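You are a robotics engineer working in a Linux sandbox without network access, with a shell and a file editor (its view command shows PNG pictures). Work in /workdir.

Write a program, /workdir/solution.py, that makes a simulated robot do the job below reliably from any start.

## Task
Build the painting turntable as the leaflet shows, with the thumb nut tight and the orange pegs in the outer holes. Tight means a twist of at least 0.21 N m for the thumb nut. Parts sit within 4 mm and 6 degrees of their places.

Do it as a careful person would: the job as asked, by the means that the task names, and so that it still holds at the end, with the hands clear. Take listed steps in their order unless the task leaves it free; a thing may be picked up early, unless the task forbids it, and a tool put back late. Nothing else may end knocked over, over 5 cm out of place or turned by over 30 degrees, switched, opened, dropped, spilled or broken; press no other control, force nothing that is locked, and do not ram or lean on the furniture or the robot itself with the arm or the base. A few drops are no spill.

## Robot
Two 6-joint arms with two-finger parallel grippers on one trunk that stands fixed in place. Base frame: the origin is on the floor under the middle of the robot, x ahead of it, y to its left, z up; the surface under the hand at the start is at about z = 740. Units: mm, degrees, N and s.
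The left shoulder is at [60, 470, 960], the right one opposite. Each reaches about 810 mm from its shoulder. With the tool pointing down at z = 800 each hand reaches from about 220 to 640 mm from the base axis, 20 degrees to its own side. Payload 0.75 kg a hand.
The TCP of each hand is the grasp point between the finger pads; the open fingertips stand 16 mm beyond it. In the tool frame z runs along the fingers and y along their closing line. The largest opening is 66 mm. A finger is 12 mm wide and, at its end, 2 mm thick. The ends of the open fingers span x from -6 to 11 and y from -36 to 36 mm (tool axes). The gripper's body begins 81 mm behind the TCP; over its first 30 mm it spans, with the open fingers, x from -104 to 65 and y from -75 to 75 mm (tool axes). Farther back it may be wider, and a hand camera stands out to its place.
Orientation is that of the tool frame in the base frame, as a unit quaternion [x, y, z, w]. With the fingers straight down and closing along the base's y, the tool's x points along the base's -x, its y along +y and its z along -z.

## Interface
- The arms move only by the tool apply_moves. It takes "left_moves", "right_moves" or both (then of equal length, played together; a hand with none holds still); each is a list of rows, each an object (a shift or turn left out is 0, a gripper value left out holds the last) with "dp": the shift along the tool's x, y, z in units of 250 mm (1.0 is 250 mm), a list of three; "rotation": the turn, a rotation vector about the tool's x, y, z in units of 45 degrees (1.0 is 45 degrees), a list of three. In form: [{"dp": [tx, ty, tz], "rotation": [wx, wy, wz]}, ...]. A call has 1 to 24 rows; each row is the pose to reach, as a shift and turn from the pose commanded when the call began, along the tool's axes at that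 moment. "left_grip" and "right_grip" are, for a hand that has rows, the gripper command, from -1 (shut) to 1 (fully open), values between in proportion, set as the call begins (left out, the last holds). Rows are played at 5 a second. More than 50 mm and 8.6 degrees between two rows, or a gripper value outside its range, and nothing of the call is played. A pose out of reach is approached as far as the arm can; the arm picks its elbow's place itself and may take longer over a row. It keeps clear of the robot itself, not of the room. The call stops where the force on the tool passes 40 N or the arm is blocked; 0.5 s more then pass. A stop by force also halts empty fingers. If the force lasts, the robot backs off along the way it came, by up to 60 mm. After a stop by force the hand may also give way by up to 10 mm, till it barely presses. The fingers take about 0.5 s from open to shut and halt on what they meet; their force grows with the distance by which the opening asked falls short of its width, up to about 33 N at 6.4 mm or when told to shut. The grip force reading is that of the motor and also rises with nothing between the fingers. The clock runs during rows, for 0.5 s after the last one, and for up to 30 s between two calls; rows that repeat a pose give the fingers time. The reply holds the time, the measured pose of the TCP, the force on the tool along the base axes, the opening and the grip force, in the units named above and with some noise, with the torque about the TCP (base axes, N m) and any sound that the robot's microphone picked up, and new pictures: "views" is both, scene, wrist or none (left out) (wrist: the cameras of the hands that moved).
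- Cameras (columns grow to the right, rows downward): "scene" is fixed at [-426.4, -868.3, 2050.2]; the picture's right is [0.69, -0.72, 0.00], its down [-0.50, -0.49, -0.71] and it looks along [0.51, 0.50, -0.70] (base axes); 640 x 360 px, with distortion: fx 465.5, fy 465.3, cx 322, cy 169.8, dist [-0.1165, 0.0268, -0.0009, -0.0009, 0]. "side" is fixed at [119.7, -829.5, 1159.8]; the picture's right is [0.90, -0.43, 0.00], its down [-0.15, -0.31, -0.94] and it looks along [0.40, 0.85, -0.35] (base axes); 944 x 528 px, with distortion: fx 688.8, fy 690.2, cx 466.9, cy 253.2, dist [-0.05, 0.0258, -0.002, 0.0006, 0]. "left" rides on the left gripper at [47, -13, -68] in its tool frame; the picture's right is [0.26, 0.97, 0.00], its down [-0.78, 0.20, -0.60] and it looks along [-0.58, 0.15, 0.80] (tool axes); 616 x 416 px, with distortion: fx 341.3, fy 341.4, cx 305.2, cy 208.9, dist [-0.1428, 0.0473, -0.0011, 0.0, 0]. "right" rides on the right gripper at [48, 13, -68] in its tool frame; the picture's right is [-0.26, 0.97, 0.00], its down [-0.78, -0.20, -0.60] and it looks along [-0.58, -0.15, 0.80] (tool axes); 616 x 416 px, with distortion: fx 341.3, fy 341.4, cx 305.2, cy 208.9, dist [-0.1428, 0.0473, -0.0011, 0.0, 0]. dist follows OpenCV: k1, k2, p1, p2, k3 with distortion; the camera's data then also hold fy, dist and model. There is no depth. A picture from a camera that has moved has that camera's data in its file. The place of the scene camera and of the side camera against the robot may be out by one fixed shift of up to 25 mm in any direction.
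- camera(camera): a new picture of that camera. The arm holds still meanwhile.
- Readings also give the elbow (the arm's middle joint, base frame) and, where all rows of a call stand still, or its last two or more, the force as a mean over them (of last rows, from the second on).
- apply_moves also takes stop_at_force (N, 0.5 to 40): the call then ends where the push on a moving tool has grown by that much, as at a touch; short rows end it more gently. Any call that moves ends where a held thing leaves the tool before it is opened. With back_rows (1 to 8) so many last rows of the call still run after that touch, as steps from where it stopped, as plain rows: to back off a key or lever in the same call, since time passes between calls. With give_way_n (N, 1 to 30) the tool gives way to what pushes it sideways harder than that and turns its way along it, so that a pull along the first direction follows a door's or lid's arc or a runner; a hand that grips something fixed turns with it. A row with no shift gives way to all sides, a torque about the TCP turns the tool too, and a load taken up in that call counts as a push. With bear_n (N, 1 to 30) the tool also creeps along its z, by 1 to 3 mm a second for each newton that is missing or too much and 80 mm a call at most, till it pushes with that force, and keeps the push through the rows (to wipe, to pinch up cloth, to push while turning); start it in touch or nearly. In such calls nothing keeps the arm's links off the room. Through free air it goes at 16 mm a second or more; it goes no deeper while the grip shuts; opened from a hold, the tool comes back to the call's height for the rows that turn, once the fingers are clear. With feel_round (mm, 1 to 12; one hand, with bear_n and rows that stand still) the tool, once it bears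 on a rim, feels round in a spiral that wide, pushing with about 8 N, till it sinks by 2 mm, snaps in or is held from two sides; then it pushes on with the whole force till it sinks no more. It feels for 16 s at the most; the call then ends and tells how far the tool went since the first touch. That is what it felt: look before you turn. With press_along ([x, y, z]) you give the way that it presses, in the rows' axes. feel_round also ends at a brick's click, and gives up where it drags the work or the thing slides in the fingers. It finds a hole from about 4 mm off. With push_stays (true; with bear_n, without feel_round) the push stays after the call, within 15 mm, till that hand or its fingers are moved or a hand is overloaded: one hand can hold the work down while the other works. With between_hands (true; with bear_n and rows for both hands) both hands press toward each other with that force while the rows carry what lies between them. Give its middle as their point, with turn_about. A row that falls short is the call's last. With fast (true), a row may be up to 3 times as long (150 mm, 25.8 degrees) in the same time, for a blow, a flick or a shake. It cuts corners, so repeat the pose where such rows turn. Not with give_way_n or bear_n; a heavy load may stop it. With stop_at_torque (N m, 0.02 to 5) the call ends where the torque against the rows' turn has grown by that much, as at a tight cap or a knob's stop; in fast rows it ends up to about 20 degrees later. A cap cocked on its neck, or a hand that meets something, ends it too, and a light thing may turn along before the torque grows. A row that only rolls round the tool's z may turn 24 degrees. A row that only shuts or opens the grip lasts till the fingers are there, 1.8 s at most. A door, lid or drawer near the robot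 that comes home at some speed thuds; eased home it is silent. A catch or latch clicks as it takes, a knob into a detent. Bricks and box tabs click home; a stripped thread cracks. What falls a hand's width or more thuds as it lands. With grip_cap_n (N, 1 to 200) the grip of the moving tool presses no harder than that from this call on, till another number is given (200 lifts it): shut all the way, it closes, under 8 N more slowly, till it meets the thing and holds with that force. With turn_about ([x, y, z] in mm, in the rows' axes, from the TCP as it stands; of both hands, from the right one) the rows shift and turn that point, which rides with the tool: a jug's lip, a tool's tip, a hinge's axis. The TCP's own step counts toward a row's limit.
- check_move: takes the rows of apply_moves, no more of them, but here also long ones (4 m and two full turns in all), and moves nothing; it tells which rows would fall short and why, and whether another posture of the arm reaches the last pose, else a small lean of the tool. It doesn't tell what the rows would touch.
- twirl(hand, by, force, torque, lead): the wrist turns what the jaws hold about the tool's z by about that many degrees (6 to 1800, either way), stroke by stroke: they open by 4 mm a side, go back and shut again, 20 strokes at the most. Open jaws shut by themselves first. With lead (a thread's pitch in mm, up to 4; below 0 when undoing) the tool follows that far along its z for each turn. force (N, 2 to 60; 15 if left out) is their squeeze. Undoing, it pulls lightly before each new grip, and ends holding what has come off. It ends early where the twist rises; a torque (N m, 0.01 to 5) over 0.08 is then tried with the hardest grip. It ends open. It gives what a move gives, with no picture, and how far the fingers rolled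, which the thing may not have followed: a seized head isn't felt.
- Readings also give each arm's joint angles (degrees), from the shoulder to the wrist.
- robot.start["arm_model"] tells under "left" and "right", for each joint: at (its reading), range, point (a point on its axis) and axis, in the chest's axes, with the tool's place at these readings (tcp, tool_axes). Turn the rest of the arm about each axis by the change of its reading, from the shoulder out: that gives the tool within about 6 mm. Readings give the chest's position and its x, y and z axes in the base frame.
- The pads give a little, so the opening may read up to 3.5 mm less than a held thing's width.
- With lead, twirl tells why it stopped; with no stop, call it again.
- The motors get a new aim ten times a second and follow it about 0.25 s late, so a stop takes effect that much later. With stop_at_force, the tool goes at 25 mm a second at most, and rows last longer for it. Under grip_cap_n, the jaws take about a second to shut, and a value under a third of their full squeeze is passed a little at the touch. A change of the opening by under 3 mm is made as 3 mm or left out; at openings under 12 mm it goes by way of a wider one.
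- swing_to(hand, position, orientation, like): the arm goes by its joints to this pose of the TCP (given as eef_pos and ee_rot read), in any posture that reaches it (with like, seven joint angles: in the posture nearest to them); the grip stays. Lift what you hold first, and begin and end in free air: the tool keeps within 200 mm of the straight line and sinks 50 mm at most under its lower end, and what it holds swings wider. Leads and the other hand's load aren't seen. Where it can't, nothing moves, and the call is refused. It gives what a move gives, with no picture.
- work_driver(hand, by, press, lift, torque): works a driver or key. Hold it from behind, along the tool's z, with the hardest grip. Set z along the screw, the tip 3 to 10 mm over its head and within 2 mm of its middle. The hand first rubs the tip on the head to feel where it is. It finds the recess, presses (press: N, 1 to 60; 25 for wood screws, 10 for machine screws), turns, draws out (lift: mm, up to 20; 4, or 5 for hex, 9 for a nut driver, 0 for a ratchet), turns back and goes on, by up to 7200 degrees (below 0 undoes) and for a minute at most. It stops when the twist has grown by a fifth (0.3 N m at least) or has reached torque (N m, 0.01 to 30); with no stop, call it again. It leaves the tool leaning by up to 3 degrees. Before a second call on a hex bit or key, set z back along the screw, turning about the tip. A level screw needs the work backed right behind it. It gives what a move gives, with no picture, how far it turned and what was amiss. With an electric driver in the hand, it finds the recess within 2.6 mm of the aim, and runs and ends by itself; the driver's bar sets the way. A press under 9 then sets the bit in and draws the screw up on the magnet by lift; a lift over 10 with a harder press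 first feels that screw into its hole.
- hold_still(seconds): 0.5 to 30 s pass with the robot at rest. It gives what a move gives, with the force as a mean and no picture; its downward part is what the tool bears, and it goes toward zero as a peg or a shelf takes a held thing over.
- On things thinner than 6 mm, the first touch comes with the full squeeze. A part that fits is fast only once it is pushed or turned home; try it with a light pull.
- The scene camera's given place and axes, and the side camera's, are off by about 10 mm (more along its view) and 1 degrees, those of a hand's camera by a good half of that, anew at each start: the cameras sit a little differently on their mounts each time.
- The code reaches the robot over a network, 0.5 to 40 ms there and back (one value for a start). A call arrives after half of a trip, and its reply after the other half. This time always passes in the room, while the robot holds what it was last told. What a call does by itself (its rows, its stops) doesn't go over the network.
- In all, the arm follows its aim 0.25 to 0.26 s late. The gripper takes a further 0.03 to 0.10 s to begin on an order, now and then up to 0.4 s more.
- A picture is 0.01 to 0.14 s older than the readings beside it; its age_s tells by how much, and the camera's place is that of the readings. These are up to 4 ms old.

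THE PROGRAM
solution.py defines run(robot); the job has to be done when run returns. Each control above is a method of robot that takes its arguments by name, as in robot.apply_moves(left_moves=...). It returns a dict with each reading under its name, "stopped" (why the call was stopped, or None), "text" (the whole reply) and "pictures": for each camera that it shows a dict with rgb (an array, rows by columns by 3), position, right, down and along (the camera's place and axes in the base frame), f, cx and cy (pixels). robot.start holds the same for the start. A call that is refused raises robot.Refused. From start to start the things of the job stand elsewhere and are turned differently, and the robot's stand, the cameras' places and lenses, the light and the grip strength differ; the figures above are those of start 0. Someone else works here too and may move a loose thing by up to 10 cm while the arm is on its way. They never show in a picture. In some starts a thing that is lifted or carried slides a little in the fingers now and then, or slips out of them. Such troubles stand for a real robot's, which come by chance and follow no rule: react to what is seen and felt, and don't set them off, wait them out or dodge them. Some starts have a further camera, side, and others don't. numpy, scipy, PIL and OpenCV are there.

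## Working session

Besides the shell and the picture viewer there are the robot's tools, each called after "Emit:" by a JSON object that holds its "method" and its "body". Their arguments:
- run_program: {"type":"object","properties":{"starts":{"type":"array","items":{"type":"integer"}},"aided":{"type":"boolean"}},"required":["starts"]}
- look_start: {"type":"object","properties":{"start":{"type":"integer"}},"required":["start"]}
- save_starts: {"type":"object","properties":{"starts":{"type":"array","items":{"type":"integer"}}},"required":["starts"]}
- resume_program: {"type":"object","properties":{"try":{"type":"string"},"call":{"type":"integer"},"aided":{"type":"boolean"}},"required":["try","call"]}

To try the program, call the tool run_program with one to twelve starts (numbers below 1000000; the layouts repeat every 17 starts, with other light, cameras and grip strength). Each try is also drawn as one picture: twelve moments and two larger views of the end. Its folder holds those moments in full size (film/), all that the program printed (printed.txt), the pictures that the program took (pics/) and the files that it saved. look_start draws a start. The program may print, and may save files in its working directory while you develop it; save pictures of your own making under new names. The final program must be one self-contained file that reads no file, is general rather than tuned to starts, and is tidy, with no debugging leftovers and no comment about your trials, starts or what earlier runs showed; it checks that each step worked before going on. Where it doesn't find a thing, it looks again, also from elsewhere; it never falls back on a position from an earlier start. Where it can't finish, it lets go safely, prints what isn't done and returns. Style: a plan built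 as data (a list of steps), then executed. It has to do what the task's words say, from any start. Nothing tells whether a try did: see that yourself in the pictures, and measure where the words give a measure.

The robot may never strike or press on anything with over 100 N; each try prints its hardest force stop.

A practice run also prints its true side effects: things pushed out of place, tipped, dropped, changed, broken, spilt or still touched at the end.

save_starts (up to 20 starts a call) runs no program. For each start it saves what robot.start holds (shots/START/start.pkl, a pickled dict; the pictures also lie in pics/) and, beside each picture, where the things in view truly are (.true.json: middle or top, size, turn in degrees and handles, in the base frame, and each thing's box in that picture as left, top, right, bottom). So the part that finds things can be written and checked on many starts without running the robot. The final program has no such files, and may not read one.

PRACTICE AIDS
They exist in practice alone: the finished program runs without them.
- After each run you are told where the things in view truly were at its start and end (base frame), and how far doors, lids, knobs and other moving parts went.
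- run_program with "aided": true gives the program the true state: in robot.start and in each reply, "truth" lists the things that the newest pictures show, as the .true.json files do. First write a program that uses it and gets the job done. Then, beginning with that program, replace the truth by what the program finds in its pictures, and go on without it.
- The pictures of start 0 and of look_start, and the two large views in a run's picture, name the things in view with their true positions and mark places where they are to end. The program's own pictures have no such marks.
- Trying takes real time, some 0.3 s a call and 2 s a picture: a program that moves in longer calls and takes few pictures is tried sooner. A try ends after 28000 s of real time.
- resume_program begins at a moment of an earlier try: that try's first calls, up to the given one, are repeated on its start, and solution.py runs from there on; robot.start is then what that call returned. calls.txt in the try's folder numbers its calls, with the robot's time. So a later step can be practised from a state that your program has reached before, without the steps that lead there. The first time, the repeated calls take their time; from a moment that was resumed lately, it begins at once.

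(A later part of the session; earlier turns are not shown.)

```bash
cd /workdir; cat src/c_*.py src/d_*.py
```

```text
# ---------------------------------------------------------------- shapes

MOST_FACES = 18
FAR = 30.0


def solid(corners):
    """The face planes of a convex body, padded to one length."""
    planes = np.unique(ConvexHull(corners).equations.round(5), axis=0)
    return planes[np.arange(MOST_FACES) % len(planes)]


def cuboid(xs, ys, zs):
    return np.array(list(itertools.product(xs, ys, zs)), float)


def ring(radius, z, count, x=0.0, y=0.0):
    angles = np.arange(count) * 2 * np.pi / count
    return np.c_[x + radius * np.cos(angles), y + radius * np.sin(angles), np.full(count, z)]


def distance_to(solids, points):
    """For each point, about how far it lies outside the nearest of the solids."""
    return (solids[..., :3] @ points.T + solids[..., 3:]).max(1).min(0)


class Shape:
    """A rigid thing: convex solids, edges that a camera sees, and coloured spots."""

    def __init__(self, name, colour=None, spacing=2.0):
        self.name, self.colour, self.spacing = name, colour, spacing
        self.solids = np.zeros((0, MOST_FACES, 4))
        self.skin = np.zeros((0, 3))
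        self.edges = np.zeros((0, 7))
        self.spots = np.zeros((0, 3))
        self.drums = []

    def body(self, corners):
        self.solids = np.r_[self.solids, [solid(corners)]]
        self.skin = np.r_[self.skin, corners]

    def samples(self, a, b, weight):
        a, b = np.array(a, float), np.array(b, float)
        count = max(1, round(norm(b - a) / self.spacing))
        points = a + (b - a) * (np.arange(count)[:, None] + 0.5) / count
        return np.c_[points, np.tile(np.r_[unit(b - a), weight], (count, 1))]

    def line(self, a, b, weight=1.0):
        self.edges = np.r_[self.edges, self.samples(a, b, weight)]

    def loop(self, corners, weight=1.0):
        for a, b in zip(corners, np.roll(corners, -1, 0)):
            self.line(a, b, weight)

    def rectangle(self, xs, ys, z, weight=1.0):
        self.loop(cuboid(xs, ys, [z])[[0, 1, 3, 2]], weight)

    def circle(self, radius, z, x=0.0, y=0.0, weight=1.0):
        count = max(10, round(2 * np.pi * radius / self.spacing))
        tangents = np.cross(UP, ring(1, 0, count))
        self.edges = np.r_[self.edges, np.c_[ring(radius, z, count, x, y), tangents,
                                             np.full(count, weight)]]

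    def block(self, xs, ys, zs, top=1.0, sides=0.5, bottom=0.5):
        self.body(cuboid(xs, ys, zs))
        self.rectangle(xs, ys, zs[1], top)
        self.rectangle(xs, ys, zs[0], bottom)
        for x, y in itertools.product(xs, ys):
            self.line((x, y, zs[0]), (x, y, zs[1]), sides)

    def drum(self, radius, zs, top=1.0, sides=1.0, bottom=1.0):
        self.body(np.r_[ring(radius, zs[0], 16), ring(radius, zs[1], 16)])
        self.circle(radius, zs[1], weight=top)
        self.circle(radius, zs[0], weight=bottom)
        self.drums.append((radius, zs, sides))

    def paint(self, *points):
        self.spots = np.vstack([self.spots, *points])

    def outline(self, eye):
        """The edge samples as seen from the eye: point, direction and weight."""
        edges = [self.edges]
        for radius, zs, weight in self.drums:
            if norm(eye[:2]) > 1.5 * radius:
                half = np.degrees(np.arccos(radius / norm(eye[:2])))
                for angle in bearing_of(eye) + np.array([half, -half]):
                    ends = put(turn('z', angle), cuboid([radius], [0], zs))
                    edges.append(self.samples(*ends, weight))
        edges = np.vstack(edges)
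        return edges[edges[:, 6] > 0]

    @property
    def size(self):
        return np.ptp(self.skin[:, :2], axis=0).max()

    def solids_at(self, pose):
        return self.solids @ inv(pose)

    def points_at(self, pose):
        return put(pose, np.r_[self.skin, self.edges[:, :3]])

    def gap_to(self, points):
        """How near these points, given in its own axes, come to it; FAR at the most."""
        near = np.all((points > self.skin.min(0) - FAR) & (points < self.skin.max(0) + FAR), axis=1)
        return min(distance_to(self.solids, points[near]).min(), FAR) if near.any() else FAR


BASE_HEIGHT, SOCKETS, PIN_HEIGHT = 28.0, 100.0, 29.0
HUB_BODY, HUB_HEIGHT = 26.0, 48.0
ARM_HEIGHT, OUTER_HOLE = 12.0, 72.0
PEG_PIN, PEG_COLLAR, PEG_HEIGHT = 10.0, 16.0, 33.0
NUT_HEIGHT = 14.0
POST_HEIGHT = 96.0
PANEL_HALF, PANEL_HEIGHT = 94.0, 80.0
STRIP_HEIGHT = 17.0


def base_shape():
    """Its origin is the middle of the top face; the other parts' is at the bottom."""
    shape = Shape('base', 'grey', 5.0)
    shape.block((-120, 120), (-120, 120), (-BASE_HEIGHT, 0), sides=0, bottom=0.2)
    for x, y in itertools.product((-SOCKETS, SOCKETS), repeat=2):
        shape.rectangle((x - 12, x + 12), (y - 12, y + 12), 0)
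    shape.spacing = 2.0
    shape.drum(4.9, (0, PIN_HEIGHT - 3), top=0, bottom=0.5)
    return shape


def bearing_shape():
    shape = Shape('bearing', 'red')
    shape.drum(15, (0, 9), top=0.5, sides=0.2, bottom=0.2)
    shape.circle(12.5, 9)
    shape.circle(8, 9)
    shape.paint(ring(10.3, 9, 20))
    return shape


def hub_shape():
    shape = Shape('hub', 'grey', 2.5)
    shape.drum(29, (0, HUB_BODY), sides=0.2, bottom=0.2)
    shape.spacing = 2.0
    shape.drum(4, (HUB_BODY, HUB_HEIGHT), top=0.3, sides=0.7, bottom=0.5)
    for x, y in itertools.product((-16, 16), repeat=2):
        shape.block((x - 4, x + 4), (y - 4, y + 4), (HUB_BODY, HUB_BODY + 8), 0.6, 0.6, 0.6)
    shape.paint(ring(26, HUB_BODY, 20), ring(12, HUB_BODY, 8))
    return shape


def cross_arm_shape():
    """With its notch up."""
    shape = Shape('cross arm', 'wood', 3.0)
    for sign in (-1, 1):
        xs = sorted((sign * 11.3, sign * 85))
        shape.block(xs, (-11, 11), (0, ARM_HEIGHT), top=0, sides=0.4, bottom=0)
        shape.line((sign * 11.3, -11, ARM_HEIGHT), (sign * 11.3, 11, ARM_HEIGHT), 0.6)
        for z in (0, ARM_HEIGHT):
            shape.line((sign * 85, -11, z), (sign * 85, 11, z))
            shape.circle(3.6, z, sign * 46, weight=0.8)
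            shape.circle(3.6, z, sign * OUTER_HOLE, weight=0.8)
            shape.paint(cuboid(sign * np.array([18, 28, 36, 55, 63, 81]), (-7, 7), [z]))
        shape.line((-85, sign * 11, 0), (85, sign * 11, 0))
        for y in (-11, 11):
            shape.line((xs[0], y, ARM_HEIGHT), (xs[1], y, ARM_HEIGHT))
    shape.block((-11.3, 11.3), (-11, 11), (0, 6), top=0.4, sides=0, bottom=0)
    shape.circle(4.6, 0)
    shape.circle(4.6, 6, weight=0.6)
    return shape


def nut_shape():
    shape = Shape('thumb nut', 'black')
    shape.drum(15, (0, NUT_HEIGHT), top=0.8)
    shape.circle(4.2, NUT_HEIGHT, weight=0.4)
    shape.circle(4.2, 0, weight=0.4)
    shape.paint(ring(11, NUT_HEIGHT, 14), ring(11, 0, 14), ring(15, NUT_HEIGHT / 2, 14))
    return shape


def peg_shape():
    shape = Shape('peg', 'orange', 1.5)
    shape.drum(2.9, (0, PEG_PIN), top=0, sides=0.7, bottom=0.3)
    shape.drum(9, (PEG_PIN, PEG_COLLAR), top=0.7)
    shape.drum(6.5, (PEG_COLLAR, PEG_HEIGHT), bottom=0.3)
    shape.paint(ring(4, PEG_HEIGHT, 6), ring(9, 13, 10), ring(7.7, PEG_COLLAR, 8),
                ring(6.5, 21, 8), ring(6.5, 29, 8))
    return shape


def strip_shape():
    shape = Shape('peg strip', 'wood', 4.0)
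    shape.block((-95, 95), (-20, 20), (0, STRIP_HEIGHT))
    for x in (-67.5, -22.5, 22.5, 67.5):
        shape.circle(3.6, STRIP_HEIGHT, x, weight=0.5)
    shape.paint(cuboid(np.linspace(-88, 88, 9), (-15, 15), [STRIP_HEIGHT]))
    return shape


def post_shape():
    shape = Shape('post', 'grey', 1.8)
    shape.body(cuboid((-10, 10), (-10, 10), (0, POST_HEIGHT)))
    side = [(10, -10, 0), (10, -2.3, 0), (5, -2.3, 0), (5, 2.3, 0), (10, 2.3, 0)]
    section = np.vstack([put(turn('z', angle), side) for angle in (0, 90, 180, 270)])
    shape.loop(section + UP * POST_HEIGHT)
    shape.loop(section, 0.6)
    shape.spacing = 5.0
    for x, y, _ in section[np.abs(section).max(1) > 9]:
        shape.line((x, y, 0), (x, y, POST_HEIGHT), 0.7)
    shape.paint(*[cuboid((-r, r), (-r, r), (0, POST_HEIGHT)) for r in (2, 5, 8)])
    return shape


def panel_shape():
    shape = Shape('panel', 'blue', 4.0)
    shape.body(cuboid((-PANEL_HALF, PANEL_HALF), (-1.5, 1.5), (0, PANEL_HEIGHT)))
    for y in (-1.5, 1.5):
        for z, weight in ((0, 0.15), (PANEL_HEIGHT, 1.0)):
            shape.line((4 - PANEL_HALF, y, z), (PANEL_HALF - 4, y, z), weight)
        for x in (-PANEL_HALF, PANEL_HALF):
            shape.line((x, y, 4), (x, y, PANEL_HEIGHT - 4), 0.7)
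    shape.paint(cuboid(np.linspace(-88, 88, 9), (-1.5, 1.5), (20, 50, 75)))
    return shape


def leaflet_shape():
    """Its origin is the middle of the sheet's lower edge."""
    shape = Shape('leaflet', 'grey', 8.0)
    foot, top = cuboid([0], (-210, 210), [0]), cuboid([148.5], (210, -210), [257.2])
    shape.loop(np.r_[foot, top])
    shape.body(np.r_[foot, top, top * (1, 1, 0)])
    return shape


def block_shape(name, xs, ys, zs, spacing):
    shape = Shape(name, spacing=spacing)
    shape.block(xs, ys, zs)
    return shape


def finger_pieces(width, side):
    """The corners of the convex pieces of one finger, in the tool's axes."""
    sections = [((-2.5, 7.5), (-0.2, 1.3), 15.8), ((-10, 11.9), (1.8, 10.4), -5),
                ((-21, 18), (4.5, 23.5), -34), ((-30, 28), (6, 30), -50),
                ((-22, 22), (6, 30), -76)]
    slices = [cuboid(xs, side * (np.array(ys) + width / 2), [z]) for xs, ys, z in sections]
    return [np.r_[a, b] for a, b in zip(slices, slices[1:])]


def fingertips_shape(width):
    shape = Shape('fingertips', spacing=1.2)
    for side in (-1, 1):
        outline = np.array([(-13.4, 2.9, -15), (-2.4, -0.2, 15.8), (7.5, -0.2, 15.8),
                            (7.5, 1.2, 15.8), (11.7, 10.3, -5)])
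        outline[:, 1] = side * (outline[:, 1] + width / 2)
        for a, b, weight in zip(outline, outline[1:], (0.3, 2.0, 0.0, 0.6)):
            shape.line(a, b, weight)
    return shape


@lru_cache(None)
def hand_shape(width):
    """The fingers, the rail, both camera housings and the wrist."""
    shape = Shape('hand', spacing=7.0)
    pieces = finger_pieces(width, -1) + finger_pieces(width, 1)
    pieces += [cuboid((-24, 24), (-77, 77), (-100, -76)), cuboid((20, 65), (-24, 24), (-95, -72)),
               cuboid((-118, -40), (-26, 26), (-140, -97)), cuboid((-40, 40), (-40, 40), (-230, -100))]
    for corners in pieces:
        shape.body(corners)
        for i, j in itertools.combinations(range(8), 2):
            if i ^ j in (1, 2, 4):
                shape.line(corners[i], corners[j])
    return shape


BASE, BEARING, HUB, CROSS_ARM = base_shape(), bearing_shape(), hub_shape(), cross_arm_shape()
NUT, PEG, STRIP, POST, PANEL = nut_shape(), peg_shape(), strip_shape(), post_shape(), panel_shape()
LEAFLET = leaflet_shape()
RACK = block_shape('rack', (-72, 72), (-73, 73), (0, 28), 12.0)
STAND = block_shape('robot stand', (-300, 178), (-700, 700), (0, 98), 500.0)
NO_SOLIDS = np.zeros((0, MOST_FACES, 4))


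# ---------------------------------------------------------------- pictures

COLOUR_MIX = np.array([[0.33, 0.34, 0.33], [0.8, -0.8, 0.0], [0.0, -0.6, 0.6]], np.float32)

# The ranges of log(red / green), log(blue / green) and brightness, against the base's white.
COLOURS = {
    'red': ((0.6, 9), (-0.45, 0.3), (0.2, 9)),
    'orange': ((0.5, 9), (-9, -0.4), (0.15, 9)),
    'wood': ((0.05, 0.58), (-9, -0.17), (0.2, 9)),
    'grey': ((-0.1, 0.12), (-0.08, 0.2), (0.2, 9)),
    'black': ((-0.16, 0.3), (-0.3, 0.4), (-1, 0.33)),
    'blue': ((-9, -0.05), (0.18, 9), (0.0, 9)),
}


def camera_pose(picture):
    u, _, v = np.linalg.svd(np.array([picture['right'], picture['down'], picture['along']]).T)
    pose = shift(*picture['position'])
    pose[:3, :3] = u @ v
    return pose


def sample(image, pixels):
    """The image at these pixels, given as rows by columns by 2; 0 outside it."""
    pixels = np.asarray(pixels, np.float32)
    return cv2.remap(image, pixels[..., 0], pixels[..., 1], cv2.INTER_LINEAR)


def cover(mask, pixels):
    """Clears the convex patch of a mask that these pixels span."""
    cv2.fillConvexPoly(mask, cv2.convexHull(np.clip(pixels, -9999, 9999).round().astype(np.int32)), 0)


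class Picture:
    """A picture of a hand camera, with the arm's state when it was taken."""

    def __init__(self, arm):
        data = arm.reply['pictures'][arm.side]
        self.arm, self.joints, self.width = arm, arm.joints.copy(), arm.width
        self.rgb = np.ascontiguousarray(data['rgb'])
        self.focal = np.array([data['f'], data.get('fy', data['f'])])
        self.centre = np.array([data['cx'], data['cy']])
        self.distortion = data.get('dist', np.zeros(5))
        self.place()

    def place(self, hide_fingers=True):
        """Sets the camera's pose and the fingers' mask from the calibration."""
        self.tool = self.arm.pose_at(self.joints)
        self.pose = self.tool @ self.arm.mount
        Picture.grain.cache_clear()
        free = np.ones(self.rgb.shape[:2], np.uint8)
        if hide_fingers:
            for side in (-1, 1):
                for corners in finger_pieces(self.width, side)[:3]:
                    cover(free, self.project(put(self.tool, corners), reach=1.1))
        self.free = cv2.erode(free, np.ones((5, 5)), borderValue=0)

    def project(self, points, reach=2.0):
        local = (points - at(self.pose)) @ self.pose[:3, :3]
        flat = local[..., :2] / np.maximum(local[..., 2:], 3.0)
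        x, y = flat[..., 0], flat[..., 1]
        k1, k2, p1, p2, _ = self.distortion
        r = np.minimum(x * x + y * y, reach)
        skew = np.stack([2 * p1 * x * y + p2 * (r + 2 * x * x),
                         2 * p2 * x * y + p1 * (r + 2 * y * y)], -1)
        flat = flat * (1 + k1 * r + k2 * r * r)[..., None] + skew * (r < reach)[..., None]
        return flat * self.focal + self.centre

    def scale(self, point):
        """Pixels to the mm at this point."""
        return self.focal[0] / max(norm(point - at(self.pose)), 30.0)

    def in_view(self, points):
        return sample(self.free, self.project(points)[None])[0] > 0

    def unblocked(self, points, solids):
        """Whether the camera's ray to each point misses all the solids."""
        if not len(solids):
            return np.ones(len(points), bool)
        eye = at(self.pose)
        outside = (solids[..., :3] @ eye + solids[..., 3] + 0.3)[..., None]
        slope = solids[..., :3] @ (points - eye).T
        share = -outside / np.where(np.abs(slope) < 1e-9, 1e-9, slope)
        enters = np.where(slope < 0, share, 0).max(1)
        leaves = np.where(slope >= 0, share, 1).min(1)
        return ~(enters < np.minimum(leaves, 1)).any(0)

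    @lru_cache(6)
    def mixed(self):
        return cv2.GaussianBlur(self.rgb.astype(np.float32) @ COLOUR_MIX.T, (0, 0), 0.6)

    @lru_cache(16)
    def grain(self, blur):
        """How clear an edge is at each pixel, times (cos, sin) of twice its direction."""
        if blur:
            return cv2.GaussianBlur(self.grain(0), (0, 0), blur) * np.float32(0.8 + 0.4 * blur)
        level = 8 * (self.mixed()[..., :1] + 25)
        gx, gy = cv2.Sobel(self.mixed(), -1, 1, 0) / level, cv2.Sobel(self.mixed(), -1, 0, 1) / level
        total = np.ones(3, np.float32)
        xx, yy, xy = (gx * gx) @ total, (gy * gy) @ total, (gx * gy) @ total
        return np.dstack([xx - yy, 2 * xy]) * (self.free / (xx + yy + 0.05 ** 2))[..., None]

    @lru_cache(24)
    def colour(self, name):
        """How well each pixel has the named colour, from 0 to 1."""
        smooth = cv2.GaussianBlur(self.rgb, (0, 0), 0.8)
        red, green, blue = cv2.split(smooth / self.arm.white.astype(np.float32) + 0.02)
        measures = np.log(red / green), np.log(blue / green), np.maximum(np.maximum(red, green), blue)
        share = self.free.astype(np.float32)
        for values, (low, high), soft in zip(measures, COLOURS[name], (0.08, 0.08, 0.1)):
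            share *= np.clip(0.5 + np.minimum(values - low, high - values) / soft, 0, 1)
        if name == 'grey':
            share[smooth.min(2) > 235] = 1
        return share

    def edge_near(self, pixels, normals, reach):
        """How far along each normal the best edge lies, and whether there is one."""
        steps = np.arange(-reach - 1.5, reach + 1.6, 0.5)
        lines = pixels[:, None] + steps[:, None] * normals[:, None]
        along = normals[:, None, ::-1] * (1, -1)
        profile = sum(sample(self.mixed(), lines + k * along) for k in (-1, 0, 1)) / 3
        change = norm(profile[:, 4:] - profile[:, :-4], axis=2)
        clear = (change / (profile[:, 2:-2, 0] + 25))[:, 1:-1]
        before, here, after = change[:, :-2], change[:, 1:-1], change[:, 2:]
        peak = (here >= before) & (here > after) & (here > 5) & (clear > 0.06)
        peak &= sample(self.free, lines[:, 3:-3]) > 0
        steps = steps[3:-3]
        merit = peak * np.sqrt(np.minimum(clear, 0.6)) * np.exp(-(steps / reach) ** 2)
        best = np.arange(len(pixels)), merit.argmax(1)
        bend = np.minimum(before[best] - 2 * here[best] + after[best], -1e-6)
        return steps[best[1]] + 0.25 * (before[best] - after[best]) / bend, merit[best] > 0


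class Sight:
    """What one picture can show of a shape at a pose, and how that shifts with the pose."""

    def __init__(self, picture, shape, pose, others=NO_SOLIDS):
        self.picture, self.shape = picture, shape
        edges = shape.outline(put(inv(pose), at(picture.pose)))
        points = put(pose, np.r_[edges[:, :3], shape.spots])
        seen = picture.unblocked(points, shape.solids_at(pose))
        self.whole = edges[seen[:len(edges)], 6].sum()
        seen &= picture.in_view(points)
        if seen.any():
            seen[seen] = picture.unblocked(points[seen], others)
        self.edges, self.spots = edges[seen[:len(edges)]], shape.spots[seen[len(edges):]]
        self.weights = self.edges[:, 6]

    def trace(self, points, pose, pivot):
        """The points' pixels, and their change with a small step in the pivot's axes."""
        points = put(pose, points)
        moved = self.picture.project(points + 0.1 * np.r_[[[0, 0, 0]], pivot[:3, :3].T][:, None])
        slopes = (moved[1:] - moved[0]).transpose(1, 2, 0) / 0.1
        turns = np.radians(np.cross(put(inv(pivot), points)[:, None], slopes))
        return moved[0], np.concatenate([slopes, turns], 2)

    def trace_edges(self, pose, pivot):
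        pixels, slopes = self.trace(self.edges[:, :3], pose, pivot)
        along = np.einsum('nij,nj->ni', slopes[..., :3], self.edges[:, 3:6] @ (inv(pivot) @ pose)[:3, :3].T)
        return pixels, unit(along[:, ::-1] * (1, -1)), slopes


@dataclass
class Fit:
    pose: np.ndarray
    match: float          # the share of the visible edges that were found where expected
    seen: float           # the share of the edges that the best picture could show
    tint: float           # how well the spots have the shape's colour
    certainty: np.ndarray  # the information matrix of a step in the pivot's axes

    def good(self, match=0.5, seen=0.2, tint=0.4):
        return self.match >= match and self.seen >= seen and self.tint >= tint


def grid(**halves):
    """Steps on a grid; each named axis has its half range and spacing."""
    axes = [spread(*halves[name]) if name in halves else [0.0]
            for name in ('x', 'y', 'z', 'rx', 'ry', 'rz')]
    return np.array(list(itertools.product(*axes)))


def seek(shape, poses, pictures, steps, fineness, others=NO_SOLIDS, pivot=None):
    """The best of the poses, each tried with all the small steps, and its score."""
    best = -np.inf, poses[0]
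    for pose in poses:
        frame = shift(*at(pose)) if pivot is None else pivot
        lines, spots, weight, count = np.zeros(len(steps)), np.zeros(len(steps)), 15.0, 3.0
        for picture in pictures:
            sight = Sight(picture, shape, pose, others)
            if len(sight.edges) < 5:
                continue
            blur = 2.0 ** np.clip(round(np.log2(0.6 * fineness * picture.scale(at(pose)))), 0, 3)
            pixels, normals, slopes = sight.trace_edges(pose, frame)
            wanted = np.c_[normals[:, 0] ** 2 - normals[:, 1] ** 2, 2 * normals.prod(1)]
            grain = sample(picture.grain(blur), pixels + np.tensordot(steps, slopes, (1, 2)))
            lines += np.minimum((grain * wanted).sum(2), 0.8) @ sight.weights
            weight += sight.weights.sum()
            if len(sight.spots):
                pixels, slopes = sight.trace(sight.spots, pose, frame)
                spots += sample(picture.colour(shape.colour),
                                pixels + np.tensordot(steps, slopes, (1, 2))).sum(1)
                count += len(pixels)
        scores = lines / weight + 0.5 * spots / count
        if scores.max() > best[0]:
            best = scores.max(), frame @ motion(steps[scores.argmax()]) @ inv(frame) @ pose
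    return best[1], best[0]


def refine(views, pose, doubt, others=NO_SOLIDS, pivot=None, reach=2.0):
    """Draws a pose onto the edges in the views, which are pairs of picture and shape.

    doubt is how far the pose may be out along and about the pivot's axes; reach is
    how far, in mm, the edges are first looked for.
    """
    pivot = shift(*at(pose)) if pivot is None else pivot
    prior, step, start = np.diag(1 / np.square(doubt)), np.zeros(6), pose
    for share in (1.0, 0.7, 0.5, 0.3, 0.0, 0.0):
        if share in (1.0, 0.3):
            sights = [Sight(picture, shape, pose, others) for picture, shape in views]
            sights = [sight for sight in sights if len(sight.edges) >= 5]
        if not sights:
            return Fit(start, 0.0, 0.0, 0.0, np.zeros((6, 6)))
        found = []
        for sight in sights:
            pixels, normals, slopes = sight.trace_edges(pose, pivot)
            span = round(max(2.0, share * reach * sight.picture.scale(at(pivot))))
            offsets, there = sight.picture.edge_near(pixels, normals, span)
            found.append(np.c_[np.einsum('ni,nij->nj', normals, slopes), offsets,
                               there * sight.weights, np.full(len(pixels), 0.4 * span)])
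        rows, offsets, weights, width = np.split(np.vstack(found), [6, 7, 8], 1)
        change = np.zeros(6)
        for _ in range(4):
            misses = offsets - rows @ change[:, None]
            weighted = rows * weights / (1 + (misses / width) ** 2) ** 2
            certainty = weighted.T @ rows
            change = np.linalg.solve(certainty + prior, weighted.T @ offsets[:, 0] - prior @ step)
        step += change
        pose = pivot @ motion(step) @ inv(pivot) @ start
    tints = [sample(s.picture.colour(s.shape.colour), s.picture.project(put(pose, s.spots))[None])[0]
             for s in sights if len(s.spots)]
    return Fit(pose, weights[np.abs(misses) < 1.2].sum() / sum(s.weights.sum() for s in sights),
               max(s.weights.sum() / s.whole for s in sights),
               np.concatenate(tints).mean() if tints else 1.0, certainty)
```

```bash
cd /workdir; cat src/e_*.py src/f_*.py
```

```text
# ---------------------------------------------------------------- calibration

def carried(pose):
    """Takes a small step in a frame at this pose to the same step in the outer axes."""
    turned = pose[:3, :3]
    lever = np.radians(np.cross(at(pose), turned.T).T)
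    return np.block([[turned, lever], [np.zeros((3, 3)), turned]])


class Calibration:
    """Finds each joint's offset and each camera's mount from the fingers and the base."""

    JOINT_DOUBT = [1.2, 1.0, 1.0, 2.5, 2.5, 2.5]
    MOUNT_DOUBT = [7.0, 7.0, 7.0, 0.8, 0.8, 0.8]
    BASE_DOUBT = [60.0, 60.0, 2.0, 6.0]
    STRAY = np.array([0.35, 0.35, 0.35, 0.06, 0.06, 0.06])

    def __init__(self, arms):
        self.arms = arms
        self.given = [arm.mount.copy() for arm in arms]
        self.values = np.zeros(12 * len(arms))
        self.doubts = np.tile(self.JOINT_DOUBT + self.MOUNT_DOUBT, len(arms))
        self.places = []
        self.sightings = {}

    def new_place(self, pose):
        """The base stands somewhere else from now on."""
        self.places.append(shift(*pose[:2, 3], TABLE + BASE_HEIGHT) @ turn('z', yaw_of(pose)))
        self.values = np.r_[self.values, np.zeros(4)]
        self.doubts = np.r_[self.doubts, self.BASE_DOUBT]

    def base(self, place=-1, values=None):
        values = (self.values if values is None else values)[12 * len(self.arms):].reshape(-1, 4)
        return shift(*values[place, :3]) @ self.places[place] @ turn('z', values[place, 3])

    def note(self, key, picture, place, fit, stray):
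        """Keeps where the camera was against the base (or the fingers: place None)."""
        to_camera = carried(inv(picture.pose) @ fit.pose)
        spread_ = to_camera @ inv(fit.certainty + 1e-3 * np.eye(6)) @ to_camera.T
        weight = np.linalg.cholesky(inv(spread_ + np.diag(stray ** 2))).T
        self.sightings[key] = (self.arms.index(picture.arm), picture.joints, place,
                               inv(picture.pose) @ fit.pose, weight)

    def see_fingers(self, pictures):
        arm = pictures[0].arm
        for picture in pictures:
            picture.place(hide_fingers=False)
            picture.pose = arm.mount.copy()
        pose = np.eye(4)
        if arm.side not in self.sightings:
            shape, first = fingertips_shape(pictures[0].width), pictures[:1]
            for half, fineness in ((21.0, 1.5), (3.0, 0.5)):
                steps = grid(x=(half, fineness), y=(half, fineness))
                depths = [shift(z=z) @ pose for z in spread(half, 2 * fineness)]
                pose, _ = seek(shape, depths, first, steps, fineness, pivot=np.eye(4))
        views = [(picture, fingertips_shape(picture.width)) for picture in pictures]
        fit = refine(views, pose, [3, 3, 3, 1, 0.5, 1.5], pivot=pose, reach=1.5)
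        if fit.match > 0.5:
            self.note(arm.side, pictures[0], None, fit, np.array([0.1, 0.1, 0.1, 0.05, 0.05, 0.05]))
            self.solve()
        for picture in pictures:
            picture.place()
        return fit.match > 0.5

    def see_base(self, picture, swing):
        """Fits the base, which may seem to be out by this many degrees."""
        picture.place()
        pose = self.base()
        while swing > 0.5:
            fineness = max(swing / 12, 0.2)
            steps = grid(rx=(swing, fineness), ry=(swing, fineness))
            middle = shift(*at(pose))
            depths = [between(middle, shift(*at(picture.pose)), share) @ inv(middle) @ pose @ turn('z', yaw)
                      for share in spread(swing / 250, 0.02) for yaw in spread(swing / 2, 2.0)]
            pose, _ = seek(BASE, depths, [picture], steps, 5 * fineness, pivot=picture.pose)
            doubt = [10, 10, 10, swing / 2, swing / 2, swing / 2]
            pose = refine([(picture, BASE)], pose, doubt, pivot=pose, reach=10 * fineness).pose
            swing /= 4
        fit = refine([(picture, BASE)], pose, [5, 5, 5, 2, 2, 2], pivot=pose, reach=2.5)
        self.sightings.pop(tuple(picture.joints), None)
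        if fit.good(0.6, 0.25):
            self.note(tuple(picture.joints), picture, len(self.places) - 1, fit, self.STRAY)
            self.solve()
        return fit

    def agrees(self, picture):
        misses = dict(zip(self.sightings, self.misses(self.values)))
        return norm(misses.get(tuple(picture.joints), np.inf)) < 6.5

    def see_white(self, pictures):
        points = put(self.base(), cuboid(spread(75, 30), spread(75, 30), [0]))
        colours = [sample(picture.rgb, picture.project(points[picture.in_view(points)])[None])[0]
                   for picture in pictures if picture.in_view(points).any()]
        colours = np.vstack(colours).astype(float)
        colours = colours[colours.max(1) <= np.percentile(colours.max(1), 40)]
        pictures[0].arm.white = colours.mean(0) * 1.05

    def misses(self, values):
        result = []
        for index, joints, place, seen, weight in self.sightings.values():
            own = values[12 * index:12 * index + 12]
            camera = self.given[index] @ motion(own[6:])
            if place is not None:
                tool = self.arms[index].chain(joints + own[:6])[-1]
                camera = inv(self.base(place, values)) @ tool @ camera
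            result.append(weight @ step_of(seen @ camera))
        return np.array(result)

    def solve(self):
        for _ in range(2):
            misses = self.misses(self.values)
            slopes = np.stack([(self.misses(self.values + 0.01 * nudge) - misses) / 0.01
                               for nudge in np.eye(len(self.values))], 2)
            change = np.zeros(len(self.values))
            for tolerance in (1e6, 100, 30, 10, 4, 4):
                trust = 1 / (1 + np.square(misses + slopes @ change).mean(1) / tolerance)
                normal = np.einsum('n,nij,nik->jk', trust, slopes, slopes) + np.diag(self.doubts ** -2)
                pull = np.einsum('n,nij,ni->j', trust, slopes, misses) + self.values / self.doubts ** 2
                change = -np.linalg.solve(normal, pull)
            self.values = self.values + change
        for arm, given, own in zip(self.arms, self.given, np.split(self.values, [12, 24])):
            arm.offsets, arm.mount = own[:6], given @ motion(own[6:])


# ---------------------------------------------------------------- the parts

def turns(period, step):
    return [turn('z', angle) for angle in np.arange(0, period, step)]


@dataclass(eq=False)
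class Kind:
    """How parts of one kind are found and held."""
    shape: Shape
    count: int
    side: str          # the arm on whose side they lie
    top: float         # the height at which their colour shows from above
    patch: tuple       # the length and width of that patch
    stances: list      # the ways in which one may rest on the table under the patch
    alike: list = ()   # the turns after which it is the same
    width: float = 0   # between the fingers
    spots: list = ()   # where the fingertips may come down to, facing along y


AS_IS = [np.eye(4)]
ROUND = turns(360, 15)
FLIPPED = shift(z=ARM_HEIGHT) @ turn('x', 180)
PEG_LYING = shift(z=8.9) @ turn('y', 98.5) @ shift(z=-PEG_HEIGHT / 2)

STRIPS = Kind(STRIP, 1, 'right', STRIP_HEIGHT, (190, 40), AS_IS)
CROSS_ARMS = Kind(CROSS_ARM, 2, 'right', ARM_HEIGHT, (170, 22), AS_IS + [FLIPPED],
                  turns(360, 180), 22, [side @ shift(-34, 0, 2.5) for side in AS_IS + [FLIPPED]])
HUBS = Kind(HUB, 1, 'right', HUB_BODY, (58, 58), turns(90, 10),
            turns(360, 90), 58, [yaw @ shift(z=10) for yaw in turns(90, 15)])
BEARINGS = Kind(BEARING, 1, 'right', 9, (25, 25), AS_IS, ROUND, 30, [shift(z=1.5)])
NUTS = Kind(NUT, 1, 'right', NUT_HEIGHT, (30, 30), AS_IS, ROUND, 30, [shift(z=3)])
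PEGS = Kind(PEG, 4, 'right', 20, (18, 18),
            AS_IS + [shift(z=7)] + [yaw @ PEG_LYING for yaw in turns(360, 20)],
            ROUND, 13, [shift(z=PEG_COLLAR + 2.5)])
PANELS = Kind(PANEL, 4, 'left', 8 + PANEL_HEIGHT, (188, 5), [shift(z=8)],
              turns(360, 180), 3, [shift(z=PANEL_HEIGHT - 25)])
POSTS = Kind(POST, 4, 'left', POST_HEIGHT, (20, 20), turns(90, 10),
             turns(360, 90), 20, [shift(z=POST_HEIGHT - 25)])
KINDS = {kind.shape: kind for kind in (STRIPS, CROSS_ARMS, HUBS, BEARINGS, NUTS, PEGS, PANELS, POSTS)}


@dataclass(eq=False)
class Thing:
    shape: Shape
    pose: np.ndarray
    fitted: bool = False

    @property
    def kind(self):
        return KINDS[self.shape]

    @property
    def middle(self):
        return put(self.pose, (self.shape.skin.min(0) + self.shape.skin.max(0)) / 2)


class Bench:
    """What is known to stand on the table."""

    def __init__(self):
        self.base = Thing(BASE, shift(550, 0, TABLE + BASE_HEIGHT), fitted=True)
        self.things = [self.base, Thing(STAND, shift(z=TABLE))]

    def loose(self, shape):
        return [thing for thing in self.things if thing.shape is shape and not thing.fitted]

    def fitted(self, shape):
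        return [thing for thing in self.things if thing.shape is shape and thing.fitted]

    def move_base(self, pose):
        change = pose @ inv(self.base.pose)
        for thing in self.things:
            if thing.fitted:
                thing.pose = change @ thing.pose

    def solids(self, *without):
        """All that can hide a thing from a camera."""
        return np.vstack([NO_SOLIDS] + [thing.shape.solids_at(thing.pose) for thing in self.things
                                        if thing not in without and thing.shape not in (RACK, STAND)])

    def clearance(self, shape, pose, without=()):
        """How near a shape at this pose comes to the things on the table."""
        gap = FAR
        for thing in self.things:
            if thing not in without:
                relative = inv(thing.pose) @ pose
                gap = min(gap, thing.shape.gap_to(shape.points_at(relative)),
                          shape.gap_to(thing.shape.points_at(inv(relative))))
        return gap


# ---------------------------------------------------------------- finding things

CELL = 2.0
AREAS = {'right': ((200, 840), (-560, 170)), 'left': ((200, 860), (90, 560))}


def patch_filter(patch, yaw):
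    """Answers to a patch of this size and turn that stands out from its surroundings."""
    offsets = np.arange(-(patch[0] // 4) - 6, patch[0] // 4 + 7) * CELL
    x, y, _ = np.abs(put(turn('z', -yaw), cuboid(offsets, offsets, [0]))).T
    outside = np.hypot(x, y) - patch[0] / 2
    if patch[0] != patch[1]:
        outside = np.maximum(x - patch[0] / 2, y - patch[1] / 2)
    inner, rim = outside <= 0, (outside > 2) & (outside < 10)
    return np.float32(inner / inner.sum() - rim / rim.sum()).reshape(len(offsets), -1)


def candidates(kind, pictures, known):
    """The likeliest places of a kind, from its colour as seen from above."""
    xs, ys = [np.arange(*span, CELL) for span in AREAS[kind.side]]
    points = np.dstack(np.meshgrid(xs, ys, [TABLE + kind.top], indexing='ij'))
    total, weight = 0.0, 0.05
    for picture in pictures:
        unexplained = np.ones_like(picture.free)
        for thing in known:
            if thing.shape.colour == kind.shape.colour and thing.shape is not kind.shape:
                cover(unexplained, picture.project(thing.shape.points_at(thing.pose)))
        pixels = picture.project(points)
        sharpness = (300 / norm(points - at(picture.pose), axis=2)) ** 4
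        sharpness *= sample(cv2.erode(unexplained, np.ones((5, 5))), pixels)
        total = total + sharpness * sample(picture.colour(kind.shape.colour), pixels)
        weight = weight + sharpness * sample(picture.free, pixels)
    plan = np.float32(total / weight)
    yaws = [0] if kind.patch[0] == kind.patch[1] else np.arange(0, 180, min(4, kind.patch[1] / 2))
    best, best_yaw = np.full(plan.shape, -1.0), np.zeros(plan.shape)
    for yaw in yaws:
        answer = cv2.filter2D(plan, -1, patch_filter(kind.patch, yaw))
        best_yaw[answer > best] = yaw
        best = np.maximum(best, answer)
    for _ in range(kind.count + 4):
        cell = np.unravel_index(best.argmax(), best.shape)
        if best[cell] < 0.1:
            return
        place = shift(*points[cell][:2], TABLE) @ turn('z', best_yaw[cell])
        local = np.abs(put(inv(place), points))
        best[(local[..., 0] < kind.patch[0] / 2 + 8) & (local[..., 1] < kind.patch[1] / 2 + 8)] = -1
        yield place


def best_views(shape, pose, pictures, others, count=4):
    def worth(picture):
        sight = Sight(picture, shape, pose, others)
        return sight.weights.sum() / max(sight.whole, 1) * picture.scale(at(pose))
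    return sorted(pictures, key=worth, reverse=True)[:count]


RESTING = [3, 3, 1, 0.01, 0.01, 5]


def examine(shape, stances, pictures, others, half, swing=4.0, doubt=RESTING):
    """The best fit of a resting thing within half mm and swing degrees of one of the stances."""
    def steps(pose, half, swing, fineness):
        if shape in (BEARING, NUT, PEG) and abs(pose[2, 2]) > 0.9:
            swing = 0.0
        return grid(x=(half, fineness), y=(half, fineness), rz=(swing, 100 / shape.size * fineness))

    pictures = best_views(shape, stances[0], pictures, others)
    rough = sorted((seek(shape, [pose], pictures, steps(pose, half, swing, 2.0), 2.0, others)
                    for pose in stances), key=lambda found: -found[1])
    fits = []
    for pose, score in rough[:3]:
        if score > 0.8 * rough[0][1] or not fits:
            pose, _ = seek(shape, [pose], pictures, steps(pose, 3, 500 / shape.size, 1.0), 1.0, others)
            fits.append(refine([(picture, shape) for picture in pictures], pose, doubt, others, reach=1.5))
    return max(fits, key=lambda fit: (fit.match + 0.3 * fit.tint) * min(1, fit.seen / 0.4))


def find(kind, pictures, bench):
    """Adds the missing parts of a kind to the bench; returns places that may hide more."""
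    doubtful = []
    for place in candidates(kind, pictures, bench.things):
        known = [thing for thing in bench.things if thing.shape is kind.shape]
        if len(known) == kind.count:
            break
        spot = at(place) + UP * (kind.top - 2)
        if any(thing.shape.gap_to(put(inv(thing.pose), [spot])) < 6 for thing in known):
            continue
        others = bench.solids()
        stances = [place @ stance for stance in kind.stances]
        stances = [pose for pose in stances if distance_to(others, Thing(kind.shape, pose).middle[None]) > 0]
        if stances:
            swing = 4.0 if kind.patch[0] != kind.patch[1] else 0.0
            fit = examine(kind.shape, stances, pictures, others, 8.0, swing)
            thing = Thing(kind.shape, fit.pose)
            note('  find', kind.shape.name, fit)  # dbg
            if fit.good(0.56, 0.3, 0.3) and all(norm(thing.middle - other.middle) > 14 for other in known):
                bench.things.append(thing)
            elif fit.tint > 0.3:
                doubtful.append((fit.match + 0.3 * fit.tint, spot))
    return [spot for _, spot in sorted(doubtful, key=lambda entry: -entry[0])]


def find_leaflet(pictures, bench):
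    middle = shift(165, 0, 6 - BASE_HEIGHT) @ bench.base.pose
    pictures = best_views(LEAFLET, middle, pictures, bench.solids(), 6)
    pose, _ = seek(LEAFLET, [shift(y=y) @ middle for y in spread(100, 50)], pictures,
                   grid(x=(48, 4), y=(28, 4), rz=(9, 1.5)), 4.0, bench.solids())
    return refine([(picture, LEAFLET) for picture in pictures], pose, [5, 5, 1, 0.01, 1, 3],
                  bench.solids(), reach=5.0)
```

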